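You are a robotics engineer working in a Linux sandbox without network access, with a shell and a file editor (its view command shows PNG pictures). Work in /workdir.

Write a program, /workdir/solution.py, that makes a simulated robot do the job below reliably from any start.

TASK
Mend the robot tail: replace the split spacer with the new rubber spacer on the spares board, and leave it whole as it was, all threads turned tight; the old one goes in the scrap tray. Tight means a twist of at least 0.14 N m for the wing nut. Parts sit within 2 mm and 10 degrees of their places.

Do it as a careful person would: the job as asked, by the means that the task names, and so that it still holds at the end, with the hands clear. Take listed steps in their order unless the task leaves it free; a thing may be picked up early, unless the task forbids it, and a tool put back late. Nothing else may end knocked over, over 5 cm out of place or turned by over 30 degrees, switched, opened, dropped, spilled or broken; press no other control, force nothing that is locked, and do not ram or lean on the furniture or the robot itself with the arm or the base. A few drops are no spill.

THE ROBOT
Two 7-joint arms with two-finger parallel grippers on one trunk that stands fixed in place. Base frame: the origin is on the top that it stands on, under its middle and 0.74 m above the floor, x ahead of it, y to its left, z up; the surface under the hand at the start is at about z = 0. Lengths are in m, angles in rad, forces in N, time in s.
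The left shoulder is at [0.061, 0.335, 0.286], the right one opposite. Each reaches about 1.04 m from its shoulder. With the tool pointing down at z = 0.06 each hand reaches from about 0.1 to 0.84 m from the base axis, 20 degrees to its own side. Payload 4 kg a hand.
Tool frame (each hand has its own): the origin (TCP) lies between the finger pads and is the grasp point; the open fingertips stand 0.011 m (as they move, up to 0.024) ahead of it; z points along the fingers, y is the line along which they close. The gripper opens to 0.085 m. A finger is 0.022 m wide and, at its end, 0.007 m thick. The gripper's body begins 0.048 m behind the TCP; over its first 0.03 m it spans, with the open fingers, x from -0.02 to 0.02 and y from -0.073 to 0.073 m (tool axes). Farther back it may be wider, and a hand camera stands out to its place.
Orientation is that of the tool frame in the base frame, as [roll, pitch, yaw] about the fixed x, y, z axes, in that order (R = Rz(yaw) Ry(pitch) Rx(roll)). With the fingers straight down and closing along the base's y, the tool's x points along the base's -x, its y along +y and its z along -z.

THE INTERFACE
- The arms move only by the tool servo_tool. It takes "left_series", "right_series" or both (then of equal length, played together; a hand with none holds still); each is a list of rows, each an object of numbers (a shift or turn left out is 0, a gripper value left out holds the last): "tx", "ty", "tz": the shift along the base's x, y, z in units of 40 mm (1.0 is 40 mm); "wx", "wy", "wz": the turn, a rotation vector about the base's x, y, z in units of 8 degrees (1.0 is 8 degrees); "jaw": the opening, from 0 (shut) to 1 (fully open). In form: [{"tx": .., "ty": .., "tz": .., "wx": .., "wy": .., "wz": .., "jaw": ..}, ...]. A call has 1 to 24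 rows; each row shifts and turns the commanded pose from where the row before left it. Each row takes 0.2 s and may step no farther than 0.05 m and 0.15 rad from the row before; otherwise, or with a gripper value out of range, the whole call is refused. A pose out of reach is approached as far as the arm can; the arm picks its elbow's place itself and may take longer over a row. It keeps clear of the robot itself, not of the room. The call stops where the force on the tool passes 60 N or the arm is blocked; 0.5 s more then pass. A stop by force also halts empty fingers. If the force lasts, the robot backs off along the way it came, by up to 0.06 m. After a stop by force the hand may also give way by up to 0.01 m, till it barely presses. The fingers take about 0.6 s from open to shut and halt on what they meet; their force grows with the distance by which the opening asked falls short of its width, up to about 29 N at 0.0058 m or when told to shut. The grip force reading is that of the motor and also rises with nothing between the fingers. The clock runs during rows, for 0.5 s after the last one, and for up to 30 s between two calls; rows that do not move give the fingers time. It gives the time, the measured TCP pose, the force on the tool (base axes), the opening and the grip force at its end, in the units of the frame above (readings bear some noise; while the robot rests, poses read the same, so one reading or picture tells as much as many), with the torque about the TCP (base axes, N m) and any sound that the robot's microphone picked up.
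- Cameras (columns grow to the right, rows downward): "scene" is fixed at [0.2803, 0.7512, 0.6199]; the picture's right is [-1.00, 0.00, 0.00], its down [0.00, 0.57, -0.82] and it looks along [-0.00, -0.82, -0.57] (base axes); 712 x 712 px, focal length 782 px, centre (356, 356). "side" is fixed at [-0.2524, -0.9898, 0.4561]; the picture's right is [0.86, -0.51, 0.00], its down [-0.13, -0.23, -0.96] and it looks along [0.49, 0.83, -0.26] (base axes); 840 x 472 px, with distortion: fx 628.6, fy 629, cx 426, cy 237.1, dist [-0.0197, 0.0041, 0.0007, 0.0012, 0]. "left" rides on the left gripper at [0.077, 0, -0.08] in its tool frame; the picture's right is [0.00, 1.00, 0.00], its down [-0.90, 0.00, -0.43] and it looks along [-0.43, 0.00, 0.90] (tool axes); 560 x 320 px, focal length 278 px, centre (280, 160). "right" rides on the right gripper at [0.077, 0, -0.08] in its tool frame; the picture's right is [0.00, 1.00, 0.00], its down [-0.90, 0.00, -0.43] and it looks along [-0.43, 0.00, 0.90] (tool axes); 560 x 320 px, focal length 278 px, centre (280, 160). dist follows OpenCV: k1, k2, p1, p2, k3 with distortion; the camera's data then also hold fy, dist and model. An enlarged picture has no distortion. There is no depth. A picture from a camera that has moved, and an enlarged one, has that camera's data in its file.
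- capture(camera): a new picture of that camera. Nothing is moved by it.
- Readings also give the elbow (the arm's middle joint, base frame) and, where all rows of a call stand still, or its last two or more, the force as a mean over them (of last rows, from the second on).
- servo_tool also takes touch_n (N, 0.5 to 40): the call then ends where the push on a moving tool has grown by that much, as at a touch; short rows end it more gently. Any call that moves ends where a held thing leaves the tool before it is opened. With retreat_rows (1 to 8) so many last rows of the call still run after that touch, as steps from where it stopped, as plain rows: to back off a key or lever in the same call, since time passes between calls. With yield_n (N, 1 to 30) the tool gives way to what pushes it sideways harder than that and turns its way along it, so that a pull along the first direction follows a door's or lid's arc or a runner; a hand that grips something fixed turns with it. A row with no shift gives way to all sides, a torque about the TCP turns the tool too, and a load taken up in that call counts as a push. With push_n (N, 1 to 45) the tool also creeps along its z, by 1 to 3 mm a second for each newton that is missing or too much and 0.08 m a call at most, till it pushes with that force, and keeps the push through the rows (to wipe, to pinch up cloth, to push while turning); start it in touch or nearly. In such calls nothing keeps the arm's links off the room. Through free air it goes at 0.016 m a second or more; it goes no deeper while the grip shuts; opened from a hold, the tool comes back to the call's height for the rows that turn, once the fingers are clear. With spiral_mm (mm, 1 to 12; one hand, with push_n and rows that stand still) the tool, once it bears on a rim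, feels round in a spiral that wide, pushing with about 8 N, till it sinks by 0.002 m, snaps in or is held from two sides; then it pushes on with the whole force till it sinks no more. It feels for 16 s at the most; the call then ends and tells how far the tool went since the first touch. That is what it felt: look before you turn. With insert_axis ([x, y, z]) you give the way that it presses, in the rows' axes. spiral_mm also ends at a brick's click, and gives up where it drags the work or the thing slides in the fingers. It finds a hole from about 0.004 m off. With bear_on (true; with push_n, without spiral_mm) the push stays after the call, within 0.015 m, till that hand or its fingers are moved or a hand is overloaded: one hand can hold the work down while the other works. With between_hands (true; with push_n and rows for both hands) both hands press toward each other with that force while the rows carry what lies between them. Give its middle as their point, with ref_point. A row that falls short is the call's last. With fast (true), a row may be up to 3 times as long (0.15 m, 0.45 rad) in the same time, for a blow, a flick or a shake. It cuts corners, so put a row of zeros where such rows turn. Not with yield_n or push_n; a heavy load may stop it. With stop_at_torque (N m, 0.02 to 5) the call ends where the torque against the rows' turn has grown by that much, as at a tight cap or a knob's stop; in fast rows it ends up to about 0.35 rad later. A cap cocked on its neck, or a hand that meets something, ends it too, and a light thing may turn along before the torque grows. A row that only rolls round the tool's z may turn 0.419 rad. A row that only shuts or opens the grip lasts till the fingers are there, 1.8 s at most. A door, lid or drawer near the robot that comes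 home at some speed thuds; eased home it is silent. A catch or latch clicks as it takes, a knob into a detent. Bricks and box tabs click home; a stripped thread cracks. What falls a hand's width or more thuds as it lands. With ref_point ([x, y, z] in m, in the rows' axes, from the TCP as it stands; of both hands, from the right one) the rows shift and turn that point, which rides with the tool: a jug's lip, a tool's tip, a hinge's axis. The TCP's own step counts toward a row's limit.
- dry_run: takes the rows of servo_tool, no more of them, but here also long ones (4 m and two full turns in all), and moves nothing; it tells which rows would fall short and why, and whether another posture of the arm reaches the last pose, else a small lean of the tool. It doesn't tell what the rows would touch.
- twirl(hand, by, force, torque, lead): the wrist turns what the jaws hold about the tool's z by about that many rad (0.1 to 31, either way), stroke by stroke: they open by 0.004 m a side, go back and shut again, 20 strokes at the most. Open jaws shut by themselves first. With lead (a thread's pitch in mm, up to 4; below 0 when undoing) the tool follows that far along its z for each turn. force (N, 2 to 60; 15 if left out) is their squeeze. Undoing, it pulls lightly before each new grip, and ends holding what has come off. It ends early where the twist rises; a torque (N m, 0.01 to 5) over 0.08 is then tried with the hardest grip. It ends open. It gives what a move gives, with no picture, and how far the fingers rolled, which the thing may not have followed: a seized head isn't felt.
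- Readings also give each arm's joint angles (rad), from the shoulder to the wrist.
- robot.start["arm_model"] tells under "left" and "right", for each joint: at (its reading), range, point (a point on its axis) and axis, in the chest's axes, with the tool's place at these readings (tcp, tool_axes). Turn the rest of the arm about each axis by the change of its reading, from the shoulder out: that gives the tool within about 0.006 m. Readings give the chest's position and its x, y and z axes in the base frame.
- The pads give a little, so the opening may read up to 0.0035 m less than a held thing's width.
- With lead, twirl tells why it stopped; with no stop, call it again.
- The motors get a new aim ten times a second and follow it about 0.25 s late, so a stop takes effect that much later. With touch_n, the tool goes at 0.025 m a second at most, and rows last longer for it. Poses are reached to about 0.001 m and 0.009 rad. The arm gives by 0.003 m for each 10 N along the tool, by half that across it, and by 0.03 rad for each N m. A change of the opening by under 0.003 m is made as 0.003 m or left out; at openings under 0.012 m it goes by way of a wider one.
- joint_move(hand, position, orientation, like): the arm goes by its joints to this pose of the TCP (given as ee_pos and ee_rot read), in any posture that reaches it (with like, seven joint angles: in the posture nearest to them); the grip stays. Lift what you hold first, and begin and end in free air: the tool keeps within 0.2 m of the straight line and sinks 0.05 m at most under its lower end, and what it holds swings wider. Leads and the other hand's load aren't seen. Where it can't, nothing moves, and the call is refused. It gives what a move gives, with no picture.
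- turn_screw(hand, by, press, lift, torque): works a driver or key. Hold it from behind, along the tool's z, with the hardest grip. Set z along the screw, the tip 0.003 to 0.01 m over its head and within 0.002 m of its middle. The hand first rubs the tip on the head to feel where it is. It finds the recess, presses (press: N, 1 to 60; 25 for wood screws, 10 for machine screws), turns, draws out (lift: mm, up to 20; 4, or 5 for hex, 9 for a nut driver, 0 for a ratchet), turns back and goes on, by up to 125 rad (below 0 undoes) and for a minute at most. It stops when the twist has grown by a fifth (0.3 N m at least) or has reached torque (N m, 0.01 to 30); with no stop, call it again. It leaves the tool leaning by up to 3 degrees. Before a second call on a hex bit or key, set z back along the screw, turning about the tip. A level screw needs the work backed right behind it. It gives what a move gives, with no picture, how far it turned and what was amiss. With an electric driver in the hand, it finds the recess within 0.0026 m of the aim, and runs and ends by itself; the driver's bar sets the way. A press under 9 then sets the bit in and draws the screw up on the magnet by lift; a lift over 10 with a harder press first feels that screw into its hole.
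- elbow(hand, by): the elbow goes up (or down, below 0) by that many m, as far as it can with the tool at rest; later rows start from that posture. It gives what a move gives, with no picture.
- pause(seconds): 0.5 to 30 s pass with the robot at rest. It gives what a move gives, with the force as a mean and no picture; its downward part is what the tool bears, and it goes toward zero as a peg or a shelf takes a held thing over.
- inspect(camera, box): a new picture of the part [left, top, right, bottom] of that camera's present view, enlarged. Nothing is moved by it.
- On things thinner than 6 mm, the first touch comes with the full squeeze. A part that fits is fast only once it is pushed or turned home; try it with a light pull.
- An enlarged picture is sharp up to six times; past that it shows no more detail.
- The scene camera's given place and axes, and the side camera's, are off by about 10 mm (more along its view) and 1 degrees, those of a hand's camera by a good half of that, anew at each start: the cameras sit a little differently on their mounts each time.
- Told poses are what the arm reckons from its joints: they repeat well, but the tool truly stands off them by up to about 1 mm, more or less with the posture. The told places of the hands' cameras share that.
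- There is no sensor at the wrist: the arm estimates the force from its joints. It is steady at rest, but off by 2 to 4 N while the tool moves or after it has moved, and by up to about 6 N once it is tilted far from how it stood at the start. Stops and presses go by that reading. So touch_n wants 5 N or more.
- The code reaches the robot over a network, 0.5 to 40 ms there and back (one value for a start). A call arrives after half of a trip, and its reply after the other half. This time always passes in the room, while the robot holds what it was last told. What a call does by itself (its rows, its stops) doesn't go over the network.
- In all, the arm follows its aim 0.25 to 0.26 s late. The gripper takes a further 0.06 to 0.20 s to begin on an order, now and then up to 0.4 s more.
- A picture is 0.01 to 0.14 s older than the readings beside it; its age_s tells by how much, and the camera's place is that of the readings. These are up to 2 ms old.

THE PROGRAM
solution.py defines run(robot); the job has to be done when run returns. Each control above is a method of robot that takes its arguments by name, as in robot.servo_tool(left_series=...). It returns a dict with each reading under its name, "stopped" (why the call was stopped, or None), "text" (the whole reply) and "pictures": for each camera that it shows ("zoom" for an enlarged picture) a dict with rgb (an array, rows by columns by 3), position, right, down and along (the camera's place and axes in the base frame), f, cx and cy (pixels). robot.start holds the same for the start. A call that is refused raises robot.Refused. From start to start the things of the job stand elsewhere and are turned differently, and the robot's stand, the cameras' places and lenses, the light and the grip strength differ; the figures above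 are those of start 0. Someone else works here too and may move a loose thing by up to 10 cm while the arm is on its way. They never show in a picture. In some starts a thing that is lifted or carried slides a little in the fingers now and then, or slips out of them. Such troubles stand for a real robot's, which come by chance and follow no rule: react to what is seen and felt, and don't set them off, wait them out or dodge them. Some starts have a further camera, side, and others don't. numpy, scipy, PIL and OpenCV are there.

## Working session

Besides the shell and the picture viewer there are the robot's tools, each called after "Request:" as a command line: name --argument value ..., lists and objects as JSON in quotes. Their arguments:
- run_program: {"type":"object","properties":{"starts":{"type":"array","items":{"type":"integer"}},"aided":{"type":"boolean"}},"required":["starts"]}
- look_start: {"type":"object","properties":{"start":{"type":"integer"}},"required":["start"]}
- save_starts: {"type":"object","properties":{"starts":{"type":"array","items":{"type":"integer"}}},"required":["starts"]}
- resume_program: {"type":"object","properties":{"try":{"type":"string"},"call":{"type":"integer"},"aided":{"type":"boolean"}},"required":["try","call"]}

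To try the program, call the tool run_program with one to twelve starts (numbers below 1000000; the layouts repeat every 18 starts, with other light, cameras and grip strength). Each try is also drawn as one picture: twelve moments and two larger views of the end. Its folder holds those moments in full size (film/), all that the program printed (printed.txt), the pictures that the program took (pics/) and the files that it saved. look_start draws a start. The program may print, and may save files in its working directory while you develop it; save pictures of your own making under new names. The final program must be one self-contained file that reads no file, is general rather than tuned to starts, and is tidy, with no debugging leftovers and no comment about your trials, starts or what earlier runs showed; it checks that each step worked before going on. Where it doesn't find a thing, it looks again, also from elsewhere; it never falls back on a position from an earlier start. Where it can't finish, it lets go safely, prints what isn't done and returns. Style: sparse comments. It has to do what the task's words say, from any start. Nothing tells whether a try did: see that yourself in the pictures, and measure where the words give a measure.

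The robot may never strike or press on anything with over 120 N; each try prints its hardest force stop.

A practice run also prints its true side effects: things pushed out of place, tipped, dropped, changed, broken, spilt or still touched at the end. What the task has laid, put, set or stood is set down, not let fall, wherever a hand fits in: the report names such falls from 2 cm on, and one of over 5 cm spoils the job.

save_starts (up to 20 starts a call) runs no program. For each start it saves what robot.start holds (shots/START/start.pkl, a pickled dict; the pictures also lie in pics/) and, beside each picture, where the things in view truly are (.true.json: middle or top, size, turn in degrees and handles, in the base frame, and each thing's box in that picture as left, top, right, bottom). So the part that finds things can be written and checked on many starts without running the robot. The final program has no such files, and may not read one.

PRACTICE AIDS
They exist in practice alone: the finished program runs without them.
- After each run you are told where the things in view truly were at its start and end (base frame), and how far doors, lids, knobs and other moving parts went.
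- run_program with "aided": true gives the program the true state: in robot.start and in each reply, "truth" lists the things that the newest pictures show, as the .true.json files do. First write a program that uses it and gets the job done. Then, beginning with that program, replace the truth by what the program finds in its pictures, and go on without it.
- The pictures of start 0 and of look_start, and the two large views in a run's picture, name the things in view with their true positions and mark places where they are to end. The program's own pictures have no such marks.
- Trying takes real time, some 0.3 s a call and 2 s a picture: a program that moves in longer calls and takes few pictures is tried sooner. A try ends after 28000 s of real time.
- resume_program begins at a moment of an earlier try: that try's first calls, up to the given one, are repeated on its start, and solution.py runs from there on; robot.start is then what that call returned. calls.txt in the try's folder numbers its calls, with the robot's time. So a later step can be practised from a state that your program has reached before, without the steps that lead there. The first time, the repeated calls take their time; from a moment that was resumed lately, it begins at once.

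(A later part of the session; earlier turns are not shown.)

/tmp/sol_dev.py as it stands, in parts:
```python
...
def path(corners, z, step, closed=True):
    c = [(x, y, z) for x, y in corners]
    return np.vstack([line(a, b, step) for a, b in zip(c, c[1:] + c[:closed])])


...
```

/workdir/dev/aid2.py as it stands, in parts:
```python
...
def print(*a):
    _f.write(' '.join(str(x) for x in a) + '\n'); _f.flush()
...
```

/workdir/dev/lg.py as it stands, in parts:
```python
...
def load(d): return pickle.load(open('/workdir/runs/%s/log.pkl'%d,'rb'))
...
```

```bash
cd /workdir && sed -n 780,1140p dev/ctl.py
```

```text
        """Lower the held part from over its place till the ground bears it, and let go."""
        arm, part = self.arm, self.held
        self.travel(raised(place @ inv(self.in_hand), 0.05))
        self.see_hold()
        goal = place @ inv(self.in_hand)
        goal = raised(goal, max(0, ground - apply(goal, finger_points(arm.width))[:, 2].min()))
        arm.move(raised(goal, 0.04))
        short = arm.feel(goal[2, 3] - 0.004, force=6, step=0.004, slack=0.007)
        note('set down', part.name, short - 0.004, arm.force)  #DEV
        if short > 0.008:
            raise Mishap('something is under the %s' % part.name)
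        self.release(spread)
        part.pose = self.levelled(part, part.pose)
        arm.move(raised(arm.aim, 0.055), step=0.02)

    def unload(self):
        """Let go just over the bare table, however the part may sit in the fingers."""
        arm, part = self.arm, self.held
        self.in_hand = inv(part.grip(0))
        goal = self.free_spot(part) @ inv(self.in_hand)
        self.travel(raised(goal, 0.05))
        arm.feel(goal[2, 3], force=6, step=0.004, slack=0.007)
        for _ in range(2):
            arm.jaws(arm.width + 0.003)
        self.release(0.01)
        arm.move(raised(arm.aim, 0.055), step=0.02)

    def free_spot(self, part):
        room, H = self.table.room(), self.terrain()
        reach = distance_to(self.arm.shoulder)
        for other in self.loose_parts():
            room = np.minimum(room, distance_to(other.middle) - (0.04 if other is self.new else 0.022))
        tail = distance_to(self.stand[:3, 3])
        cost = tail + 4 * np.maximum(0, 0.055 - room) + 2 * np.maximum(0, 0.3 - reach) + 2 * np.maximum(0, reach - 0.6)
        cost[(room < 0.038) | (tail < 0.135) | (reach < 0.255) | (reach > 0.7) | (GRID[..., 0] < 0.135)] = np.inf
        options, now = [], self.arm.twist(self.arm.aim)
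        lying = part.leans and self.in_hand[2, 2] > -0.5
        rest = min((part.on_side(0, roll) for roll in (0, PI)), key=lambda T: (T @ inv(self.in_hand))[2, 2]) if lying else np.eye(4)
        for _ in range(5 if self.in_hand[2, 2] < -0.9 else 20):
            best = np.unravel_index(cost.argmin(), cost.shape)
            for place in (upright(GRID[best], 0, turn) for turn in TURNS):
                T = place @ rest @ inv(self.in_hand)
                later = self.regrip_strain(part, place, H) if lying else 0
                options.append((10 * cost[best] + 0.1 * abs(self.arm.twist(T) - now) + later, T))
            cost[distance_to(GRID[best]) < 0.04] = np.inf
        lowest = apply(rest @ inv(self.in_hand), finger_points(part.width))[:, 2].min()
        return self.choose(options, H + min(lowest, 0) - 0.003, part.width) @ self.in_hand

    def regrip_strain(self, part, place, H):
        """How awkward it would be to stand up a part that lies along this place's x."""
        T = place @ part.grip(PI, -0.56, MM)
        return min(20, 2 * self.arm.strain(T)) if self.clearance(T, cv2.dilate(H, np.ones((7, 7))), hand_points(part.width + 0.014)) > 0 else 20

    def lay_aside(self, part):
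        for _ in range(3):
            try:
                place = self.free_spot(part)
            except NoRoom:
                self.unload()
                raise
            goal = place @ inv(self.in_hand)
            self.travel(at_height(goal, 0.2) @ pose(-0.02 * X))
            self.map_table()
            if self.table.room()[distance_to(place[:3, 3]) < CELL].max() > 0.033:
                break
        self.set_down(place)
        if not self.see(part):
            self.find(part)

    def scrap(self, part):
        tray = self.tray = self.see_tray()
        poses = [tray @ upright((0, 0), 0, turn) @ inv(self.in_hand) for turn in TURNS]
        H = self.terrain()
        H[self.table.outline(TRAY) & (abs(apply(inv(tray), GRID)[..., :2]) > (0.06, 0.05)).any(-1)] = 0
        goal = self.choose([(3 * abs(T[:3, 1] @ tray[:3, 1]), T) for T in poses], H - 0.008, part.width - 0.006)
        self.set_down(goal @ self.in_hand, tray[2, 3], 0.008)
        if not self.see(part):
            self.find(part)

    # ------------------------------------------------------------ putting together

    def put_on(self, part):
        arm = self.arm
        options = [(cost, seat @ inv(self.in_hand)) for cost, seat in self.seats(part)]
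        seat = inv(self.stand) @ self.choose(options, self.terrain(tail=False), part.width) @ self.in_hand
        goal = lambda z, shift=0: at_height(pose(shift * np.ones(3)) @ self.stand @ seat, z) @ inv(self.in_hand)
        for forward, sideways in ((0, 0), (0, 0), (1.2, 0), (-1.2, 0), (0, 1.2), (0, -1.2)):
            ahead = np.cross(goal(0)[:3, 1], -Z)
            look = goal(ROD_TOP + 0.038, -0.035 * ahead)
            self.travel(look @ pose(R=rot(Y * max(0, -np.arcsin(look[2, 0])))))
            self.see_hold()
            if apply(inv(self.in_hand), finger_points(arm.width))[:, 2].min() < -1.5 * MM:
                self.lay_aside(part)
                raise Mishap('the %s has slid in the fingers' % part.name)
            self.see_rod()
            shift = (forward * ahead + sideways * goal(0)[:3, 1]) * MM
            arm.move(goal(ROD_TOP + 0.016, shift), step=0.02)
            arm.settle(goal(ROD_TOP + 0.004, shift), step=0.01)
            if self.press_tip(goal(part.seat)) if part is self.tip else self.slide_down(part, goal):
                part.on_tail = True
                self.release()
                part.pose = at_height(self.stand @ seat, THREAD_START if part is self.nut else part.seat)
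                arm.move(at_height(arm.aim, 0.245), step=0.02)
                if not self.see(part):
                    self.find(part)
                return
            arm.feel(goal(ROD_TOP + 0.015)[2, 3], force=10)
        raise Mishap('the %s does not go onto the rod' % part.name)

    def slide_down(self, part, goal):
        arm = self.arm
        rest = THREAD_START if part is self.nut else part.seat
        bottom = goal(rest)[2, 3] - 0.003
        above = arm.feel(bottom, force=6, step=0.004, slack=4.5 * MM) - 0.003
        note('slid', part.name, above, arm.force)  #DEV
        enough = 0.012 if part.shape is SPACER else 0.003
        for turn in (0.05, -0.1, 0.05):
            if above < enough - 1.5 * MM or rest + above > ROD_TOP - 0.003:
                break
            arm.push(self.stand @ upright((0, 0), 0, turn) @ inv(self.stand) @ arm.aim)
            above = arm.feel(bottom, force=9, step=0.003, slack=4.5 * MM) - 0.003
            note('slid', part.name, above, arm.force)  #DEV
        return above < enough

    def press_tip(self, home):
        arm = self.arm
        for _ in range(2):
            arm.push(at_height(arm.aim, home[2, 3] - 0.006), step=0.003, touch_n=20)
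            note('pressed', arm.T[2, 3] - home[2, 3], arm.force, arm.text[-60:])  #DEV
            if 'snap' in arm.text or arm.T[2, 3] < home[2, 3] + 1.5 * MM:
                return True
        return False

    # ------------------------------------------------------------ the wing nut

    def nut_hand(self, twist, dz=0.0):
        return hand_pose(np.r_[self.stand[:2, 3], self.nut.pose[2, 3] + dz + self.nut.tips + reach_of(self.nut.width)], twist)

    def grip_wings(self, direction):
        """Grip the wing tips where the wrist has room to turn this way; gives the twist and the room."""
        arm, nut = self.arm, self.nut
        first = arm.easy_twist(self.nut_hand(0)) - direction * 2.2
        twist = first + direction * ((direction * (yaw_of(nut.pose) + PI / 2 - first) + 0.02) % PI - 0.02)
        arm.jaws(0.05)
        arm.move(self.nut_hand(twist), turn=0.25)
        arm.settle(self.nut_hand(twist))
        arm.jaws(0)
        if abs(arm.width - nut.width) > 0.0015:
            raise Mishap('the fingers missed the wings')
        return twist, min(PI, 4.4 - abs(twist - first))

    def turn_nut(self, twist, by):
        lead = by / (2 * PI) * PITCH
        self.arm.push(self.nut_hand(twist + by, lead * (2 if by < 0 else 1)))
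        z = np.clip(self.nut.pose[2, 3] + lead, self.nut.seat, THREAD_START)
        self.nut.pose = upright(self.stand[:2, 3], z, twist + by - PI / 2)

    def spin_nut(self, angle):
        """Turn the nut on the rod, half a turn a stroke; above zero undoes it."""
        arm, direction = self.arm, np.sign(angle)
        grip = self.approach(self.nut)
        self.descend(self.nut.pose @ grip)
        while abs(angle) > 0.01:
            twist, room = self.grip_wings(direction)
            by = direction * min(room, abs(angle))
            self.turn_nut(twist, by)
            angle -= by
            note('stroke', angle / 2 / PI, arm.width, arm.torque, arm.force, arm.roll)  #DEV
        arm.jaws(0.05)
        arm.move(at_height(arm.aim, 0.245), step=0.02)

    def see_wings(self):
        """The yaws of the nut and of the stand, seen past the fingers; None if they aren't clear."""
        view = self.picture(np.vstack([self.nut.points(), apply(self.stand, PLATE.marks[:, :3] * MM)]), 0.004)
        guesses = [self.nut.pose @ upright((0, 0), 0, yaw) for yaw in (0, 0.15, 0.3)]
        T = self.fit(view, self.nut, guesses, 0.002, (0.002, 0.002, 5e-4, 1e-3, 1e-3, 0.2), [(ROD, self.stand)])
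        score, stand = self.fit_plate(view, self.stand, (-0.2, -0.1, 0), 0.004)
        return None if T is None or score < 0.3 else np.array([yaw_of(T), yaw_of(stand)])

    def look_down_on_nut(self, turns):
        """The yaws of the nut, which may have made one of these turns, and of the stand, seen from above."""
        nut = self.nut
        self.arm.move(at_height(self.arm.aim, 0.245), step=0.02)
        self.see_stand()
        view = self.picture(nut.points(), 0.016)
        guesses = [nut.pose @ upright((0, 0), 0, yaw) for yaw in turns]
        T = self.fit(view, nut, guesses, 0.003, (0.003, 0.003, 0.001, 0.02, 0.02, 0.2), [(ROD, self.stand)])
        if T is None or T[2, 3] > nut.seat + 3 * MM:
            raise Mishap('the wing nut has not run down the thread')
        nut.pose = upright(T[:2, 3], nut.seat, yaw_of(T))
        self.move_stand(upright(T[:2, 3], 0, yaw_of(self.stand)))
        return np.array([yaw_of(T), yaw_of(self.stand)])

    def snug_nut(self):
        """One stroke in small steps; True once the nut lags behind the fingers or takes the stand along."""
        self.descend(self.nut.pose @ self.approach(self.nut))
        twist, room = self.grip_wings(-1)
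        first, stopped = self.see_wings(), False
        for turned in np.arange(0.2, room, 0.2):
            self.turn_nut(twist - turned + 0.2, -0.2)
            now = self.see_wings()
            stopped = first is None or now is None or wrap(now[0] - first[0] + turned, PI) > 0.075 or wrap(now[1] - first[1]) < -0.04
            note('  lag', None if first is None or now is None else np.degrees(wrap(now - first + (turned, 0), PI)), self.arm.torque)  #DEV
            if stopped:
                break
        self.arm.jaws(0.05)
        return stopped

    def tighten_nut(self):
        """Bear on the wings' faces in short strokes; True once the nut holds against more than the twist asked."""
        arm, nut = self.arm, self.nut
        before = self.look_down_on_nut((0, 0.15, 0.3))
        for _ in range(4):
            middle = arm.easy_twist(self.nut_hand(0)) + 0.3
            twist = middle + wrap(yaw_of(nut.pose) - middle, PI)
            self.descend(self.nut_hand(twist, MM))
            arm.jaws(0)
            if abs(arm.width - HUB) > 1.5 * MM:
                raise Mishap('the fingers missed the hub of the wing nut')
            arm.push(self.nut_hand(twist - 0.47, MM), turn=0.07)
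            held = arm.torque
            arm.jaws(0.05)
            held -= arm.torque
            after = self.look_down_on_nut(np.arange(5) * -0.12)
            nut_turn, stand_turn = wrap(before - after, PI)
            note('tighten', held, np.degrees(nut_turn), np.degrees(stand_turn))  #DEV
            if nut_turn - stand_turn > 0.3:
                return False
            if held > 1.7 * TIGHT or held > TIGHT and stand_turn > 0.04:
                return True
            before = after
        return False

    def screw_down(self, attempt):
        nut, turns = self.nut, FREE_TURNS
        if attempt:
            self.find(nut)
            if not self.seated(nut):
                self.bring(nut, self.put_on, self.seated)
            turns = (nut.pose[2, 3] - nut.seat) / PITCH - 0.6
        if turns > 0.2:
            self.spin_nut(-2 * PI * turns)
        self.look_down_on_nut([0])
        for _ in range(8):
            if self.snug_nut() and self.tighten_nut():
                return
            self.arm.move(at_height(self.arm.aim, 0.245), step=0.02)
        raise Mishap('the wing nut does not come tight')

    # ------------------------------------------------------------ the job

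    def seated(self, part):
        rest = THREAD_START if part is self.nut else part.seat
        yaw = wrap(yaw_of(part.pose) - yaw_of(self.stand)) if part.period == 2 * PI else 0
        return part.on_tail and part.pose[2, 3] < rest + 1.8 * MM and part.pose[2, 2] > np.cos(0.14) and abs(yaw) < 0.14

    def in_tray(self, part):
        return self.tray is not None and not part.on_tail and (abs(apply(inv(self.tray), part.middle)) < (0.05, 0.04, 0.02)).all()

    def recover(self):
        """Get clear after a mishap, keeping what is still held."""
        arm = self.arm
        arm.read(self.robot.pause(seconds=1.0))
        arm.aim = arm.T
        if self.held and not self.holds(self.held):
            self.release()
        elif not self.held:
            arm.jaws(max(arm.width, 0.05))
        if arm.aim[2, 3] < 0.245:
            arm.feel(0.25, force=12)

    def keep_trying(self, step, tries=8):
        for attempt in range(tries):
            try:
                return step(attempt)
            except self.troubles as mishap:
                note('MISHAP', repr(mishap), '' if isinstance(mishap, Mishap) else _tb.format_exc()[-600:])  #DEV
                last = mishap
                try:
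                    self.recover()
                except self.troubles:
                    continue
        raise last

    def bring(self, part, place, is_there):
        def step(attempt):
            if attempt and not self.held:
                self.find(part)
                if is_there(part):
                    return
            if not self.held:
                self.take(part, self.goals(part, place))
            for _ in range(4):
                if self.in_hand[2, 2] < (-0.7 if part.shape is SPACER else -0.98):
                    break
                self.lay_aside(part)
                self.take(part, self.goals(part, place))
            else:
                raise Mishap('the %s does not stand up' % part.name)
            place(part)
            if not is_there(part):
                raise Mishap('the %s did not end in its place' % part.name)
        note('=== bring', part.name, place.__name__)  #DEV
        self.keep_trying(step)

    def prepare(self):
        right, left = self.other_arm, self.arm
        right.move(at_height(right.aim, 0.4))
        park = hand_pose((0.28, -0.62, 0.42), 0)
        right.move(hand_pose(park[:3, 3], swing_twist(right.aim)[1] + right.easy_twist(park) - right.easy_twist(right.aim)))
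        left.move(at_height(left.aim, 0.4))
        left.read(self.robot.joint_move(hand='left', position=[0.22, 0.12, 0.4], orientation=[PI, 0, PI + 0.1], like=[0.9, -0.2, 0, 1.7, 0, 1.6, 2.2]))
        left.aim = left.T

        def step(attempt):
            views = self.survey()
            self.table = Table(views)
            self.calibrate(self.rough_stand(views))
            return views
        views = self.keep_trying(step, 3)
        for part in self.stack + [self.split]:
            part.pose, part.on_tail = raised(self.stand, part.seat), True
        for view in views:
            view.set_mount(self.mount)
            self.table.note(view, self.known_things(view), lasting=True)
        self.keep_trying(lambda attempt: self.find(self.new, views[:2 * (attempt == 0)]), 2)

    def steps(self):
        steps = [('find the tail and the new spacer', self.prepare)]
        for part in self.stack:
            steps.append(('take off the ' + part.name, partial(self.bring, part, self.lay_aside, lambda p: not p.on_tail)))
        steps.append(('put the split spacer in the scrap tray', partial(self.bring, self.split, self.scrap, self.in_tray)))
        for part in [self.new] + self.stack[::-1]:
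            steps.append(('fit the ' + part.name, partial(self.bring, part, self.put_on, self.seated)))
            if part is self.nut:
                steps.append(('tighten the wing nut', partial(self.keep_trying, self.screw_down, 4)))
        return steps

    def withdraw(self):
        """Set down what is still held and take the hand clear."""
        def step(attempt):
            if self.held:
                self.unload()
            self.rise(0.32)
        self.keep_trying(step, 3)


def run(robot):
    job = Job(robot)
    steps = job.steps()
    try:
        while steps:
            steps[0][1]()
            steps.pop(0)
    except job.troubles as trouble:
        note('GIVE UP', repr(trouble))  #DEV
        print('Stopped: %s. Not done: %s.' % (trouble, '; '.join(name for name, _ in steps)))
    try:
        job.withdraw()
    except job.troubles as trouble:
        print('The hand is not clear: %s.' % trouble)
```

```bash
cd /workdir && cat dev/vis.py
```

```text
"""Mend the robot tail: strip it down to the split spacer, scrap that, and build it up again with the new one.

The left hand does all the work and finds everything with its own camera, by fitting the parts' outlines to the pictures.
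"""
from functools import partial
from itertools import product

import cv2
import numpy as np
from scipy.spatial.transform import Rotation

PI = np.pi
MM = 0.001
X, Y, Z = np.eye(3)


def pose(p=(0, 0, 0), R=np.eye(3)):
    T = np.eye(4)
    T[:3, :3], T[:3, 3] = R, p
    return T


def rot(v):
    return Rotation.from_rotvec(v).as_matrix()


def rotvec(R):
    return Rotation.from_matrix(R).as_rotvec()


def apply(T, P):
    return np.asarray(P) @ T[:3, :3].T + T[:3, 3]


def nudged(T, d):
    """T shifted by d[:3] and turned by d[3:], both in its own axes."""
    return T @ pose(d[:3], rot(d[3:]))


def upright(xy, z=0.0, yaw=0.0):
    return pose([xy[0], xy[1], z], rot(Z * yaw))


def yaw_of(T):
    return np.arctan2(T[1, 0], T[0, 0])


def wrap(a, period=2 * PI):
    return (a + period / 2) % period - period / 2


inv = np.linalg.inv
norm = np.linalg.norm


# ---------------------------------------------------------------- shapes (drawn in mm)

def line(a, b, step):
    a, b = np.array(a, float), np.array(b, float)
    n = max(1, int(round(norm(b - a) / step)))
    P = a + np.outer((np.arange(n) + 0.5) / n, b - a)
    return np.c_[P, np.tile((b - a) / norm(b - a), (n, 1))]


def ring(r, z, step):
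    a = np.linspace(0, 2 * PI, max(12, int(2 * PI * r / step)), endpoint=False)
    return np.c_[r * np.cos(a), r * np.sin(a), z + 0 * a, -np.sin(a), np.cos(a), 0 * a]


def path(corners, z, step, closed=True):
    c = [(x, y, z) for x, y in corners]
    return np.vstack([line(a, b, step) for a, b in zip(c, c[1:] + c[:closed])])


def square(h):
    return [(h, h), (-h, h), (-h, -h), (h, -h)]


def turned(profile):
    r, z = np.transpose(profile)
    return lambda P: np.hypot(P[..., 0], P[..., 1]) < np.interp(P[..., 2], z, r, -1, -1)


def box(low, high):
    return lambda P: ((P > low) & (P < high)).all(-1)


class Shape:
    """A solid about its z axis: marked edges, round flanks that give outlines, and what blocks the sight."""

    def __init__(self, marks, flanks, solid, step=1.0, stretch=(1, 1, 1)):
        self.marks, self.flanks, self.solid, self.step = np.vstack(marks), flanks, solid, step
        self.unit = np.multiply(stretch, MM)
        self.middle = np.array([0, 0, (self.marks[:, 2].min() + self.marks[:, 2].max()) / 2 * MM])
        self.radius = norm(self.marks[:, :3] * MM - self.middle, axis=1).max()

    def edges(self, eye):
        eye = eye / self.unit
        E = [self.marks]
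        for (r0, z0), (r1, z1) in self.flanks:
            c = (r0 + (eye[2] - z0) * (r1 - r0) / (z1 - z0)) / max(np.hypot(*eye[:2]), 1e-6)
            if abs(c) < 1:
                for a in np.arctan2(eye[1], eye[0]) + np.arccos(c) * np.array([-1, 1]):
                    d = np.array([np.cos(a), np.sin(a), 0])
                    E.append(line(d * r0 + Z * z0, d * r1 + Z * z1, self.step))
        E = np.vstack(E)
        return E[:, :3] * self.unit, E[:, 3:]

    def hides(self, P, eye):
        ray = (eye - P) / norm(eye - P, axis=1, keepdims=True)
        return self.solid(P[:, None] / self.unit + ray[:, None] * np.geomspace(0.4, 130, 48)[:, None]).any(1)


def fin_outline(r):
    root = np.sqrt(r * r - 5.3 ** 2)
    return [(root, 5.3), (r + 13.1, 2), (r + 13.1, -2), (root, -5.3)]


def finned(r, z):
    disc, blade = turned([(r, z), (r, z + 16)]), box((0, -5.3, z), (r + 13.1, 5.3, z + 16))
    return lambda P: disc(P) | blade(P) & (abs(P[..., 1]) < 2 + (r + 13.1 - P[..., 0]) * 0.235)


def segment_shape(r):
    rims = np.vstack([ring(r + 0.08, 16, 1.2), ring(r + 0.08, 0, 2)])
    rims = rims[(rims[:, 0] < 0) | (abs(rims[:, 1]) > 5.3)]
    fin, body, hole = fin_outline(r), finned(r, 0), box((-4.3, -4.3, -1), (4.3, 4.3, 17))
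    marks = [rims, path(fin, 16, 0.8, False), path(fin, 0, 2, False), path(square(4.3), 16, 0.7), path(square(4.3), 0, 0.7)]
    return Shape(marks, [((r, 0), (r, 16))], lambda P: body(P) & ~hole(P))


def spacer_shape(stretch=(1, 1, 1)):
    outer = [(15.3, 0), (16.5, 1.2), (16.5, 8.8), (15.3, 10)]
    inner = [(7.2, -0.01), (6, 1.2), (6, 8.8), (7.2, 10.01)]
    return Shape([ring(r, z, 1.2) for r, z in outer + inner], [outer[1:3]], lambda P: turned(outer)(P) & ~turned(inner)(P), 1.0, stretch)


def tip_shape(stretch=(1, 1, 1)):
    profile = [(8.9, 0), (9, 17), (2.5, 34)]
    return Shape([ring(8.9, 0, 0.7), ring(9, 17, 2), ring(2.5, 34, 0.4)], [profile[:2], profile[1:]], turned(profile), 0.7, stretch)


def nut_shape():
    hub = [(6.95, 0), (6.95, 8), (6.4, 9)]
    bore = [(3.1, -1), (3.1, 8.4), (3.95, 9.01)]
    wing = box((4.9, -1.8, 3.6), (16.85, 1.8, 14.2))
    marks = [ring(6.95, 0, 1.5), ring(6.95, 8, 0.8), ring(6.4, 9, 0.7), ring(3.95, 9, 0.4)]
    for s in (-1, 1):
        marks.append(path([(4.9 * s, 1.8), (16.85 * s, 1.8), (16.85 * s, -1.8), (4.9 * s, -1.8)], 14.2, 0.7))
        marks.append(path([(7 * s, 1.8), (16.85 * s, 1.8), (16.85 * s, -1.8), (7 * s, -1.8)], 3.6, 1.5, False))
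    return Shape(marks, [hub[:2]], lambda P: turned(hub)(P) & ~turned(bore)(P) | wing(P) | wing(P * [-1, 1, 1]))


def rod_shape():
    thread = [(3, 147), (3, 175.5), (2, 177)]
    bar = box((-4, -4, 20), (4, 4, 144))
    return Shape([ring(2, 177, 0.25), ring(3, 175.5, 0.5)], [((3, 164), (3, 175.5))], lambda P: turned(thread)(P) | bar(P), 0.6)


def plate_shape():
    sides = [line(rot(Z * a) @ (52, -46, z), rot(Z * a) @ (52, 46, z), 3) for a in np.arange(4) * PI / 2 for z in (0, 14)]
    column = turned([(31, 0), (31, 45), (20, 120), (16, 147)])
    return Shape(sides, [], lambda P: box((-52, -52, 0), (52, 52, 14))(P) | column(P))


def fins_shape(levels):
    bodies = [finned(r, z) for r, z in levels]
    marks = [path(fin_outline(r), z + 16, 1, False) for r, z in levels]
    return Shape(marks, [], lambda P: np.any([body(P) for body in bodies], 0))


# ---------------------------------------------------------------- pictures

CAMERA = pose([0.0768, 0, -0.08], np.array([[0, -0.903, -0.4296], [1, 0, 0], [0, -0.4296, 0.903]]))


class View:
    """One picture of the hand camera, with the hand's pose and the camera's mount."""

    def __init__(self, picture, tcp, mount, width):
        axes = np.array([picture[k] for k in ('right', 'down', 'along')], float).T
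        self.hand = pose(tcp, rot(rotvec(axes @ CAMERA[:3, :3].T)))
        self.rgb = np.asarray(picture['rgb'], np.float32)
        self.f, self.centre = picture['f'], np.array([picture['cx'], picture['cy']]) - 0.5
        self.size = np.array(self.rgb.shape[1::-1])
        self.width, self.slopes = width, {}
        self.set_mount(mount)

    def set_mount(self, mount):
        self.camera = self.hand @ mount
        self.eye = self.camera[:3, 3]

    def project(self, P):
        C = (P - self.eye) @ self.camera[:3, :3]
        return self.centre + self.f * C[..., :2] / np.maximum(C[..., 2:], 1e-3)

    def ground(self, uv, z):
        ray = np.concatenate([(uv - self.centre) / self.f, np.ones_like(uv[..., :1], float)], -1) @ self.camera[:3, :3].T
        return self.eye + ray * (z - self.eye[2]) / np.minimum(ray[..., 2:], -1e-3)

    def inside(self, uv, margin=2):
        return ((uv > margin) & (uv < self.size - 1 - margin)).all(-1)

    def sample(self, image, uv):
        return cv2.remap(image, np.float32(uv).reshape(-1, uv.shape[-2], 2), None, cv2.INTER_LINEAR).reshape(uv.shape[:-1] + (-1,))

    def contrast(self, uv, n, blur):
        """How sharply the colour changes at these pixels along n rather than across it."""
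        if blur not in self.slopes:
            r, g, b = cv2.GaussianBlur(self.rgb, (0, 0), blur).transpose(2, 0, 1)
            level = cv2.GaussianBlur(self.rgb.mean(2), (0, 0), 6)[..., None] + 25
            gy, gx = np.gradient(np.dstack([(r + g + b) / 3, 0.8 * (r - b), g - (r + b) / 2]), axis=(0, 1)) / level * blur * 2.5
            self.slopes[blur] = np.dstack([(gx * gx).sum(2), (gx * gy).sum(2), (gy * gy).sum(2)]).astype(np.float32)
        J = self.sample(self.slopes[blur], uv)
        along = J[..., 0] * n[..., 0] ** 2 + 2 * J[..., 1] * n[..., 0] * n[..., 1] + J[..., 2] * n[..., 1] ** 2
        return np.sqrt(np.maximum(along, 0)) - np.sqrt(np.maximum(J[..., 0] + J[..., 2] - along, 0))

    def behind_fingers(self, P):
        tool = inv(self.hand)
        P, eye = apply(tool, P), apply(tool, self.eye)
        S = P[:, None] + (eye - P)[:, None] * np.linspace(0.01, 0.8, 40)[:, None]
        tips = reach_of(self.width)
        return ((abs(S[..., 0]) < 0.0115) & (abs(S[..., 1]) > self.width / 2) & (S[..., 2] < tips)
                & (abs(S[..., 1]) < self.width / 2 + 0.007 + 0.6 * (tips - S[..., 2]))).any(1)

    def outline(self, shape, T, others=()):
        """The shape's edge points that this picture should show: in its own frame, as pixels, and their normals."""
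        eye = apply(inv(T), self.eye)
        P, along = shape.edges(eye)
        W = apply(T, P)
        uv = self.project(W)
        keep = self.inside(uv) & ~shape.hides(P, eye) & ~self.behind_fingers(W)
        for other, place in others:
            keep &= ~other.hides(apply(inv(place), W), apply(inv(place), self.eye))
        d = (self.project(apply(T, P + along * 1e-4)) - uv)[keep]
        return P[keep], uv[keep], d[:, ::-1] * [1, -1] / (norm(d, axis=1, keepdims=True) + 1e-9)

    def colour(self, P):
        uv = self.project(P)
        return self.sample(self.rgb, uv[self.inside(uv)][None])[0] if self.inside(uv).any() else np.zeros((0, 3))


def reach_of(width):
    """How far the fingertips stand ahead of the TCP."""
    return np.interp(width, [0.017, 0.033, 0.038, 0.05, 0.085], [0.024, 0.023, 0.0225, 0.0208, 0.011])


def strength(c):
    c = np.maximum(c, 0)
    return c * c / (c * c + 0.05 ** 2)


def slide(view, shape, T, span, others=()):
    """The best level shift of T within span, and its score."""
    P, uv, n = view.outline(shape, T, others)
    if len(P) < 20:
        return 0.0, T
    middle = apply(T, shape.middle)
    reach = min(span * view.f / norm(middle - view.eye), 90)
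    stride = max(2.0, reach / 16)
    steps = np.arange(-int(reach / stride), int(reach / stride) + 1) * stride
    shifts = np.stack(np.meshgrid(steps, steps), -1).reshape(-1, 2)
    few = np.linspace(0, len(P) - 1, min(len(P), 110)).astype(int)
    scores = strength(view.contrast(uv[few] + shifts[:, None], n[few], 2.0 if stride < 3.5 else 3.0)).mean(1)
    shift = view.ground(view.project(middle) + shifts[scores.argmax()], middle[2]) - middle
    return scores.max(), pose(shift) @ T


def matches(view, shape, T, reach, others=()):
    """For each edge point, the nearest strong edge of the picture along its normal."""
    P, uv, n = view.outline(shape, T, others)
    if len(P) == 0:
        return P, uv, n, np.zeros(0), np.zeros(0)
    s = np.arange(-reach, reach + 0.1, 0.5)
    c = view.contrast(uv[:, None] + s[:, None] * n[:, None], n[:, None], 1.0)
    peak = np.zeros(c.shape, bool)
    peak[:, 1:-1] = (c[:, 1:-1] >= c[:, :-2]) & (c[:, 1:-1] > c[:, 2:])
    worth = np.sqrt(np.maximum(c, 0)) * peak * np.exp(-(s / reach) ** 2 * 1.5)
    k, rows = np.clip(worth.argmax(1), 1, len(s) - 2), np.arange(len(P))
    a, b, d = c[rows, k - 1], c[rows, k], c[rows, k + 1]
    off = s[k] + np.clip(0.25 * (a - d) / (a - 2 * b + d - 1e-9), -0.5, 0.5)
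    return P, uv + off[:, None] * n, n, strength(b) * peak[rows, k], off


def misfit(view, T, found):
    P, uv, n = found[:3]
    return ((view.project(apply(T, P)) - uv) * n).sum(1)


def solve(errors, x, weight, scales):
    """Robust Gauss-Newton on pixel errors, with a unit prior on x."""
    for scale in scales:
        e = errors(x)
        J = np.array([errors(x + d) - e for d in np.eye(len(x)) * 1e-3]).T * 1e3
        w = 0.25 * weight / (scale ** 2 + e ** 2)
        x = x - np.linalg.solve(J.T @ (J * w[:, None]) + np.eye(len(x)), J.T @ (w * e) + x)
    return x


def refine(view, shape, T, sigma, others=(), prior=None):
    """Fit the pose to the picture's edges; sigma tells how far each of its six values may stray from the prior."""
    sigma = np.array(sigma, float)
    prior = T if prior is None else prior
    D = inv(prior) @ T
    x = np.r_[D[:3, 3], rotvec(D[:3, :3])] / sigma
    for reach, scale in ((7, 3), (4, 1.5), (3, 1), (2.5, 0.7)):
        found = matches(view, shape, nudged(prior, x * sigma), reach, others)
        if len(found[0]) < 20:
            return 0.0, T
        x = solve(lambda x: misfit(view, nudged(prior, x * sigma), found), x, found[3], [scale] * 3)
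    T = nudged(prior, x * sigma)
    _, _, _, weight, off = matches(view, shape, T, 2.5, others)
    return float((weight * np.exp(-(off / 1.2) ** 2)).mean()) if len(off) >= 20 else 0.0, T


def locate(view, shape, guesses, span, sigma, others=(), keep=3):
    """The best fit near any of the guessed poses: (score, pose)."""
    starts = sorted((slide(view, shape, T, span, others) for T in guesses), key=lambda s: -s[0])
    return max((refine(view, shape, T, sigma, others) for _, T in starts[:keep]), key=lambda s: s[0])
```

```bash
cd /workdir && cat dev/hooks.py dev/build.py dev/ed.py dev/lg.py dev/mont.py; ls runs | tail -30
```

```text
# ---- dev hooks
import pickle as _pk, traceback as _tb, os as _os
_out = open('out.txt', 'w'); _S = {'n': 0, 'job': None, 'truth': None, 'log': []}
_os.makedirs('sk', exist_ok=True)
def _fmt(x):
    if isinstance(x, (float, np.floating)): return '%.4g' % round(float(x), 4)
    if isinstance(x, (np.ndarray, tuple)): return str(np.round(np.array(x, float), 4).tolist()).replace(' ', '')
    return str(x).replace('\n', ' ')
def note(*a):
    _out.write('%5.0f %s\n' % (_S['job'].arm.time, ' '.join(_fmt(x) for x in a))); _out.flush()
def truth(part, T):
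    names = {'tip': 'tail tip', 'wing nut': 'wing nut', 'split spacer': 'split spacer'}
    name = names.get(part.name, 'tail segment' if part.period else 'rubber spacer')
    c = apply(T, part.shape.middle + (X * 0.0065 if name == 'tail segment' else 0))
    ts = [t for t in _S['truth'] or [] if t['name'] == name and 'centre' in t]
    if not ts: return ''
    t = min(ts, key=lambda t: norm(c - t['centre']))
    return 'err %s yaw %s tilt %s' % (_fmt(np.round((c - t['centre']) * 1000, 1)), t['yaw'], t['tilt'])
def sketch(view, tag, *items):
    im = np.clip(view.rgb, 0, 255).astype(np.uint8).copy()
    for it in items:
        for u in view.outline(*it)[1]: im[int(round(u[1])), int(round(u[0]))] = (0, 255, 0)
    _S['n'] += 1
    cv2.imwrite('sk_%03d_t%d_%s.jpg' % (_S['n'], _S['job'].arm.time, tag.replace(' ', '')), im[..., ::-1], [cv2.IMWRITE_JPEG_QUALITY, 88])
    _S['log'].append(dict(tag=tag, t=_S['job'].arm.time, rgb=np.uint8(view.rgb), hand=view.hand, mount=inv(view.hand) @ view.camera, f=view.f, centre=view.centre, width=view.width,
                          items=[it[1] for it in items], truth=_S['truth'], stand=_S['job'].stand))
class _Spy:
    def __init__(s, r): s._r = r
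    def __getattr__(s, k):
        f = getattr(s._r, k)
        if k in ('start', 'Refused'): return f
        def g(**kw):
            o = f(**kw)
            if k in ('capture', 'inspect'): _S['truth'] = o.get('truth')
            if k == 'dry_run' and 'fall short' in o['text']: note('   dry', o['text'][:150])
            if k != 'dry_run':
                ex = [l for l in o['text'].split('\n') if l.startswith(('heard', 'left hand', 'right hand'))]
                if ex: note('   >>', ex)
                if o.get('stopped') and 'as was asked' not in o['stopped']: note('   STOP', o['stopped'])
            return o
        return g
_init = Job.__init__
def _init2(s, r): _init(s, r); _S['job'] = s
Job.__init__ = _init2
_run = run
def run(robot):
    try:
        _run(_Spy(robot)); note('END')
    except BaseException:
        note('CRASH', _tb.format_exc()[-900:])
    finally:
        _pk.dump(_S['log'], open('log.pkl', 'wb'))
        j = _S['job']
        if j.table is not None and j.stand is not None:
            pal = np.array([(190, 160, 120), (100, 160, 120), (200, 30, 30), (170, 170, 180), (250, 120, 0), (120, 0, 160), (0, 0, 0)], np.uint8)
            im = np.hstack([pal[j.table.label], np.dstack([np.uint8(np.sqrt(j.terrain() / 0.28) * 255)] * 3)])
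            cv2.imwrite('map.png', im[..., ::-1])
import re as _re
_START = int((_re.findall(r'start(\d+)', _os.getcwd()) or [0])[-1])
def _drop(j, part, k):
    rng = np.random.default_rng(_START * 10 + k)
    def get(a):
        if not j.held:
            if a: j.find(part)
            j.take(part, [])
    j.keep_trying(get)
    a, r = rng.uniform(-PI, PI), rng.choice([0.004, 0.012, 0.025, 0.05, 0.1])
    p = j.stand[:3, 3] + (r * np.cos(a), r * np.sin(a), rng.uniform(0.225, 0.24))
    j.travel(hand_pose(p, j.arm.easy_twist(hand_pose(p, 0)) + rng.uniform(-1, 1)))
    j.release(); j.arm.read(j.robot.pause(seconds=1.5))
    j.robot.capture(camera='scene')
    names = {'tip': 'tail tip', 'wing nut': 'wing nut'}
    t = [t for t in _S['truth'] or [] if t['name'] == names.get(part.name)]
    note('=== DROP', part.name, 'r', r, 'a', np.degrees(a), t and (np.array(t[0]['centre']) - j.stand[:3, 3]), t and t[0]['tilt'], t and t[0]['centre'])
    part.pose = j.arm.T @ j.in_hand
    j.keep_trying(lambda a: j.find(part), 2)
    j.bring(part, j.lay_aside, lambda p: not p.on_tail and p.pose[2, 2] > 0.99)
    note('=== RECOVERED')
_steps = Job.steps
def _steps2(j):
    s = _steps(j)
    if 1000 <= _START < 2000: return s[:2] + [('drop', partial(_drop, j, j.tip, k)) for k in range(4)]
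    if 2000 <= _START < 3000: return s[:3] + [('drop', partial(_drop, j, j.nut, k)) for k in range(3)]
    return s
Job.steps = _steps2
import sys
src=open('/workdir/dev/vis.py').read().rstrip()+'\n\n\n'+open('/workdir/dev/ctl.py').read()
if 'final' in sys.argv:
    src=''.join(l for l in src.splitlines(True) if '#DEV' not in l)
else:
    src+=open('/workdir/dev/hooks.py').read()
open(sys.argv[-1] if sys.argv[-1].endswith('.py') and len(sys.argv)>1 else '/workdir/solution.py','w').write(src)
compile(src,'s','exec'); print(len(src.splitlines()),'lines')
class Ed:
    def __init__(s,f='/workdir/dev/ctl.py'): s.f=f; s.t=open(f).read()
    def rep(s,a,b,n=1):
        assert s.t.count(a)>=1,('missing',a)
        assert n==0 or s.t.count(a)==n,(a,s.t.count(a))
        s.t=s.t.replace(a,b)
    def cut(s,a,b,new):
        assert s.t.count(a)==1,(a,s.t.count(a))
        i=s.t.index(a); j=s.t.index(b,i+1); s.t=s.t[:i]+new+s.t[j:]
    def save(s): open(s.f,'w').write(s.t)
import os,pickle,sys,time,glob
os.chdir('/tmp'); sys.path.insert(0,'/workdir'); sys.path.insert(0,'/workdir/dev')
from solution import *
import solution as S
from lm import sheet
def view(l):
    v=View.__new__(View); v.hand=l['hand']; v.rgb=np.float32(l['rgb']); v.f=l['f']; v.centre=l['centre']; v.size=np.array(v.rgb.shape[1::-1]); v.width=l['width']; v.slopes={}; v.set_mount(l['mount']); return v
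def load(d): return pickle.load(open('/workdir/runs/%s/log.pkl'%d,'rb'))
def draw(v,*items):
    im=np.uint8(v.rgb).copy()
    for it in items:
        for u in v.outline(*it)[1]: im[int(round(u[1])),int(round(u[0]))]=(0,255,0)
    return im
import sys
from PIL import Image, ImageDraw
def mont(files, out, cols=3, maxw=620):
    ims=[Image.open(f).convert('RGB') for f in files]
    ims=[i.resize((maxw,int(i.height*maxw/i.width))) if i.width>maxw else i for i in ims]
    w=max(i.width for i in ims)
    rows=[ims[i:i+cols] for i in range(0,len(ims),cols)]
    H=sum(max(i.height for i in r) for r in rows)
    im=Image.new('RGB',(w*min(cols,len(ims)),H)); y=0;k=0
    d=ImageDraw.Draw(im)
    for r in rows:
        for j,i in enumerate(r):
            im.paste(i,(j*w,y)); d.text((j*w+2,y+2),files[k].split('/')[-1] if len(set(f.rsplit('/',1)[0] for f in files))==1 else files[k][-36:],fill=(255,255,0)); k+=1
        y+=max(i.height for i in r)
    im.save(out)
if __name__=='__main__':
    mont(sys.argv[3:],'/tmp/m.png',int(sys.argv[1]),int(sys.argv[2]))
019_start1
019_start11
019_start15
019_start2
019_start3
019_start4
019_start6
019_start7
019_start9
020_start1
020_start10
020_start11
020_start13
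020_start14
020_start16
020_start5
020_start8
021_start3
022_start1001
022_start1002
022_start1003
022_start1004
022_start101
022_start102
022_start103
022_start104
022_start2001
022_start2002
022_start2003
022_start2004
```

```bash
cd /workdir && grep -n "MISHAP\|=== \|dry" runs/022_start101/out.txt | awk '{$1="";print}' | cut -c1-210 | uniq -c | head -40; grep -n "" runs/022_start101/out.txt | sed -n '/bring split/,/bring new/p' | cut -c1-220 | head -40
```

```text
      1  45 === bring tip lay_aside
      1  76 === bring wing nut lay_aside
      1  305 === bring top segment lay_aside
      1  339 === bring top spacer lay_aside
      1  372 === bring second segment lay_aside
      1  409 === bring split spacer scrap
      1  449 === bring new spacer put_on
     50  449 dry left hand would fall short: row 2 (row 2: joint 6 at its end (1 is at the shoulder); short by 0.009 m and 0.017 rad; another posture of the arm reache
      1  449 MISHAP NoRoom('no clear pose is in reach')
     11  460 dry left hand would fall short: row 1, 2 (row 1: joint 6 at its end (1 is at the shoulder); short by 0.015 m and 0.017 rad; another posture of the arm rea
      1  460 dry left hand would fall short: row 1, 2, 3 (row 1: joint 6 at its end (1 is at the shoulder); short by 0.051 m and 0.0 rad; another posture of the arm re
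      1  460 dry left hand would fall short: row 1, 2 (row 1: joint 6 at its end (1 is at the shoulder); short by 0.015 m and 0.017 rad; another posture of the arm rea
      1  460 dry left hand would fall short: row 1, 2, 3 (row 1: joint 6 at its end (1 is at the shoulder); short by 0.051 m and 0.0 rad; another posture of the arm re
      1  460 dry left hand would fall short: row 1, 2 (row 1: joint 6 at its end (1 is at the shoulder); short by 0.015 m and 0.017 rad; another posture of the arm rea
      5  460 dry left hand would fall short: row 1, 2, 3 (row 1: joint 6 at its end (1 is at the shoulder); short by 0.051 m and 0.0 rad; another posture of the arm re
      1  460 dry left hand would fall short: row 1, 2 (row 1: joint 6 at its end (1 is at the shoulder); short by 0.015 m and 0.017 rad; another posture of the arm rea
      3  460 dry left hand would fall short: row 1, 2, 3 (row 1: joint 6 at its end (1 is at the shoulder); short by 0.051 m and 0.0 rad; another posture of the arm re
     12  460 dry left hand would fall short: row 1, 2 (row 1: joint 6 at its end (1 is at the shoulder); short by 0.015 m and 0.017 rad; another posture of the arm rea
      2  460 dry left hand would fall short: row 1, 2 (row 1: joint 6 at its end (1 is at the shoulder); short by 0.051 m and 0.0 rad; another posture of the arm reach
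      2  460 dry left hand would fall short: row 1, 2 (row 1: joint 6 at its end (1 is at the shoulder); short by 0.015 m and 0.017 rad; another posture of the arm rea
      6  460 dry left hand would fall short: row 1, 2 (row 1: joint 6 at its end (1 is at the shoulder); short by 0.051 m and 0.0 rad; another posture of the arm reach
      1  460 dry left hand would fall short: row 1, 2 (row 1: joint 6 at its end (1 is at the shoulder); short by 0.015 m and 0.017 rad; another posture of the arm rea
      1  460 dry left hand would fall short: row 1, 2, 3 (row 1: joint 6 at its end (1 is at the shoulder); short by 0.051 m and 0.0 rad; another posture of the arm re
      1  460 dry left hand would fall short: row 1, 2 (row 1: joint 6 at its end (1 is at the shoulder); short by 0.015 m and 0.017 rad; another posture of the arm rea
      1  460 dry left hand would fall short: row 1, 2 (row 1: joint 6 at its end (1 is at the shoulder); short by 0.051 m and 0.0 rad; another posture of the arm reach
     12  460 dry left hand would fall short: row 1, 2 (row 1: joint 6 at its end (1 is at the shoulder); short by 0.015 m and 0.017 rad; another posture of the arm rea
      2  460 dry left hand would fall short: row 1, 2 (row 1: joint 6 at its end (1 is at the shoulder); short by 0.051 m and 0.0 rad; another posture of the arm reach
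      2  460 dry left hand would fall short: row 1, 2, 3 (row 1: joint 6 at its end (1 is at the shoulder); short by 0.051 m and 0.0 rad; another posture of the arm re
      1  460 dry left hand would fall short: row 1, 2 (row 1: joint 6 at its end (1 is at the shoulder); short by 0.015 m and 0.017 rad; another posture of the arm rea
      2  460 dry left hand would fall short: row 1, 2, 3 (row 1: joint 6 at its end (1 is at the shoulder); short by 0.051 m and 0.0 rad; another posture of the arm re
      1  460 dry left hand would fall short: row 1, 2 (row 1: joint 6 at its end (1 is at the shoulder); short by 0.015 m and 0.017 rad; another posture of the arm rea
      4  460 dry left hand would fall short: row 1, 2, 3 (row 1: joint 6 at its end (1 is at the shoulder); short by 0.051 m and 0.0 rad; another posture of the arm re
     13  460 dry left hand would fall short: row 1, 2 (row 1: joint 6 at its end (1 is at the shoulder); short by 0.015 m and 0.017 rad; another posture of the arm rea
      4  460 dry left hand would fall short: row 1, 2, 3 (row 1: joint 6 at its end (1 is at the shoulder); short by 0.051 m and 0.0 rad; another posture of the arm re
      1  460 dry left hand would fall short: row 1, 2 (row 1: joint 6 at its end (1 is at the shoulder); short by 0.015 m and 0.017 rad; another posture of the arm rea
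      1  460 dry left hand would fall short: row 1, 2, 3 (row 1: joint 6 at its end (1 is at the shoulder); short by 0.051 m and 0.0 rad; another posture of the arm re
      1  460 dry left hand would fall short: row 1, 2 (row 1: joint 6 at its end (1 is at the shoulder); short by 0.015 m and 0.017 rad; another posture of the arm rea
      4  460 dry left hand would fall short: row 1, 2, 3 (row 1: joint 6 at its end (1 is at the shoulder); short by 0.051 m and 0.0 rad; another posture of the arm re
      1  460 dry left hand would fall short: row 1, 2 (row 1: joint 6 at its end (1 is at the shoulder); short by 0.015 m and 0.017 rad; another posture of the arm rea
      1  460 dry left hand would fall short: row 1, 2, 3 (row 1: joint 6 at its end (1 is at the shoulder); short by 0.051 m and 0.0 rad; another posture of the arm re
70:  409 === bring split spacer scrap
71:  415 fit split spacer True 0.6919 0.0006 [0.292,0.1168,0.0962] [0.0545,-0.1737] -93.07 err [1.0,-0.2,0.2] yaw -93.0 tilt 0
72:  427 gripped split spacer 0.0319 12.7 [0.0003,0.0003,0.0003] [2.0,2.6,0.7]
73:  432 drawn True [3.3,1.1,0.2]  0.0], [0.0, 1.0, 0.0], [0.0, 0.0, 1.0]]
74:  438 tray [0.3199,-0.1174] [0.1112,0.0922] 54.92
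75:  442    fits [0.3758,0.725,0.3044,0.6212]
76:  442 fit split spacer True 0.725 0.0071 [0.3208,-0.1177,0.0534] [-2.6487,2.6048] 129.7 err [0.6,-0.5,0.4] yaw -95.0 tilt 4
77:  442 hold split spacer [0.0007,0.0001,-0.0001] [-0.089,3.1666,0.0]
78:  447 set down split spacer 0.0005 [1.5,0.3,1.9]
79:  449 fit split spacer True 0.8202 0.0062 [0.3205,-0.1176,0.0046] [0.0742,-0.2547] 129.8 err [0.5,-0.7,0.6] yaw -95.0 tilt 0
80:  449 === bring new spacer put_on
```

```bash
cd /workdir && python3 - <<'E'
import pickle
s=pickle.load(open('shots/0/start.pkl','rb')) if __import__('os').path.exists('shots/0/start.pkl') else None
if s:
    print(s['arm_model']['left'])
E
ls shots | head -30; head -c 1500 runs/022_start101/calls.txt; ls runs/022_start101 | head -20
```

```text
{'at': [0.20839, 0.12078, -0.44244, 1.54828, 0.05184, 1.48458, 2.48901], 'range': [[-3.05433, 3.05433], [-2.19911, 2.19911], [-3.05433, 3.05433], [0.03491, 2.53073], [-3.05433, 3.05433], [-2.04204, 2.04204], [-3.05433, 3.05433]], 'point': [[0.06, 0.33, -0.1283], [0.0611, 0.3353, 0.0], [0.0872, 0.3363, 0.2089], [0.1082, 0.3259, 0.4181], [0.2693, 0.1948, 0.4004], [0.3531, 0.1306, 0.3912], [0.3529, 0.1305, 0.2237]], 'axis': [[0.0, 0.0, -1.0], [0.2068, 0.9784, 0.0], [0.1179, -0.0249, 0.9927], [0.6028, 0.7963, -0.0516], [0.7916, -0.6049, -0.0865], [0.6071, 0.7946, 0.0001], [-0.0003, 0.0004, -1.0]], 'slides': [False, False, False, False, False, False, False], 'tcp': [0.3529, 0.1306, 0.0817], 'tool_axes': [[-1.0, -0.0001, 0.0003], [-0.0001, 1.0, 0.0004], [-0.0003, 0.0004, -1.0]]}
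0
1
10
11
12
13
14
15
16
17
2
3
4
5
6
7
8
9
1 1.4 s servo_tool
2 5.5 s servo_tool
3 7.0 s servo_tool
4 21.2 s joint_move
5 22.1 s servo_tool
6 23.1 s servo_tool
7 23.1 s capture
8 24.0 s servo_tool
9 26.5 s servo_tool
10 26.5 s capture
11 29.6 s servo_tool
12 30.9 s servo_tool
13 30.9 s inspect
14 32.4 s servo_tool
15 32.5 s inspect
16 35.7 s servo_tool
17 35.7 s inspect
18 38.9 s servo_tool
19 38.9 s inspect
20 40.3 s servo_tool
21 40.3 s inspect
22 40.7 s dry_run
23 42.6 s servo_tool
24 45.1 s servo_tool
25 45.1 s inspect
26 45.4 s dry_run
27 47.4 s servo_tool
28 50.7 s servo_tool
29 51.8 s servo_tool
30 51.8 s inspect
31 52.8 s servo_tool
32 55.5 s servo_tool
33 56.4 s servo_tool
34 57.8 s servo_tool
35 58.9 s servo_tool
36 60.6 s servo_tool
37 61.9 s servo_tool
38 62.0 s dry_run
39 62.9 s servo_tool
40 64.8 s servo_tool
41 66.2 s servo_tool
42 66.2 s capture
43 67.2 s servo_tool
44 69.1 s servo_tool
45 69.1 s inspect
46 70.3 s servo_tool
47 73.5 s servo_tool
48 74.6 s servo_tool
49 76.2 s servo_tool
50 76.2 s inspect
51 76.2 s dry_run
52 78.4 s servo_tool
53 80.5 s servo_tool
54 81.4 s servo_tool
55 81.4 s inspect
56 82.4 s servo_tool
57 86.0 s servo_tool
58 86.9 s servo_tool
59 87.8 s servo_tool
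60 88.7 s servo_tool
61 90.2 s servo_tool
62 91.5 s servo_tool
63 92.4 s servo_tool
64 93.3 s servo_tool
65 94.2 s servo_tool
66 95.2 s servo_tool
67 96.3 s servo_tool
68 99.4 s servo_tool
69 100.5 s servo_tool
70 104.1 s servo_tool
71 105.0 s servo_tool
72 105.9 s servo_tool
73 106.8 s servo_tool
74 107.9 s servo_tool
75 calls.txt
film
film.png
log.pkl
map.png
out.txt
pics
printed.txt
sk
sk_001_t30_cal.jpg
sk_002_t32_cal.jpg
sk_003_t35_cal.jpg
sk_004_t38_cal.jpg
sk_005_t40_cal.jpg
sk_006_t40_seek.jpg
sk_007_t45_newspacer.jpg
sk_008_t51_tip.jpg
sk_009_t69_tip.jpg
sk_010_t76_tip.jpg
sk_011_t81_wingnut.jpg
```

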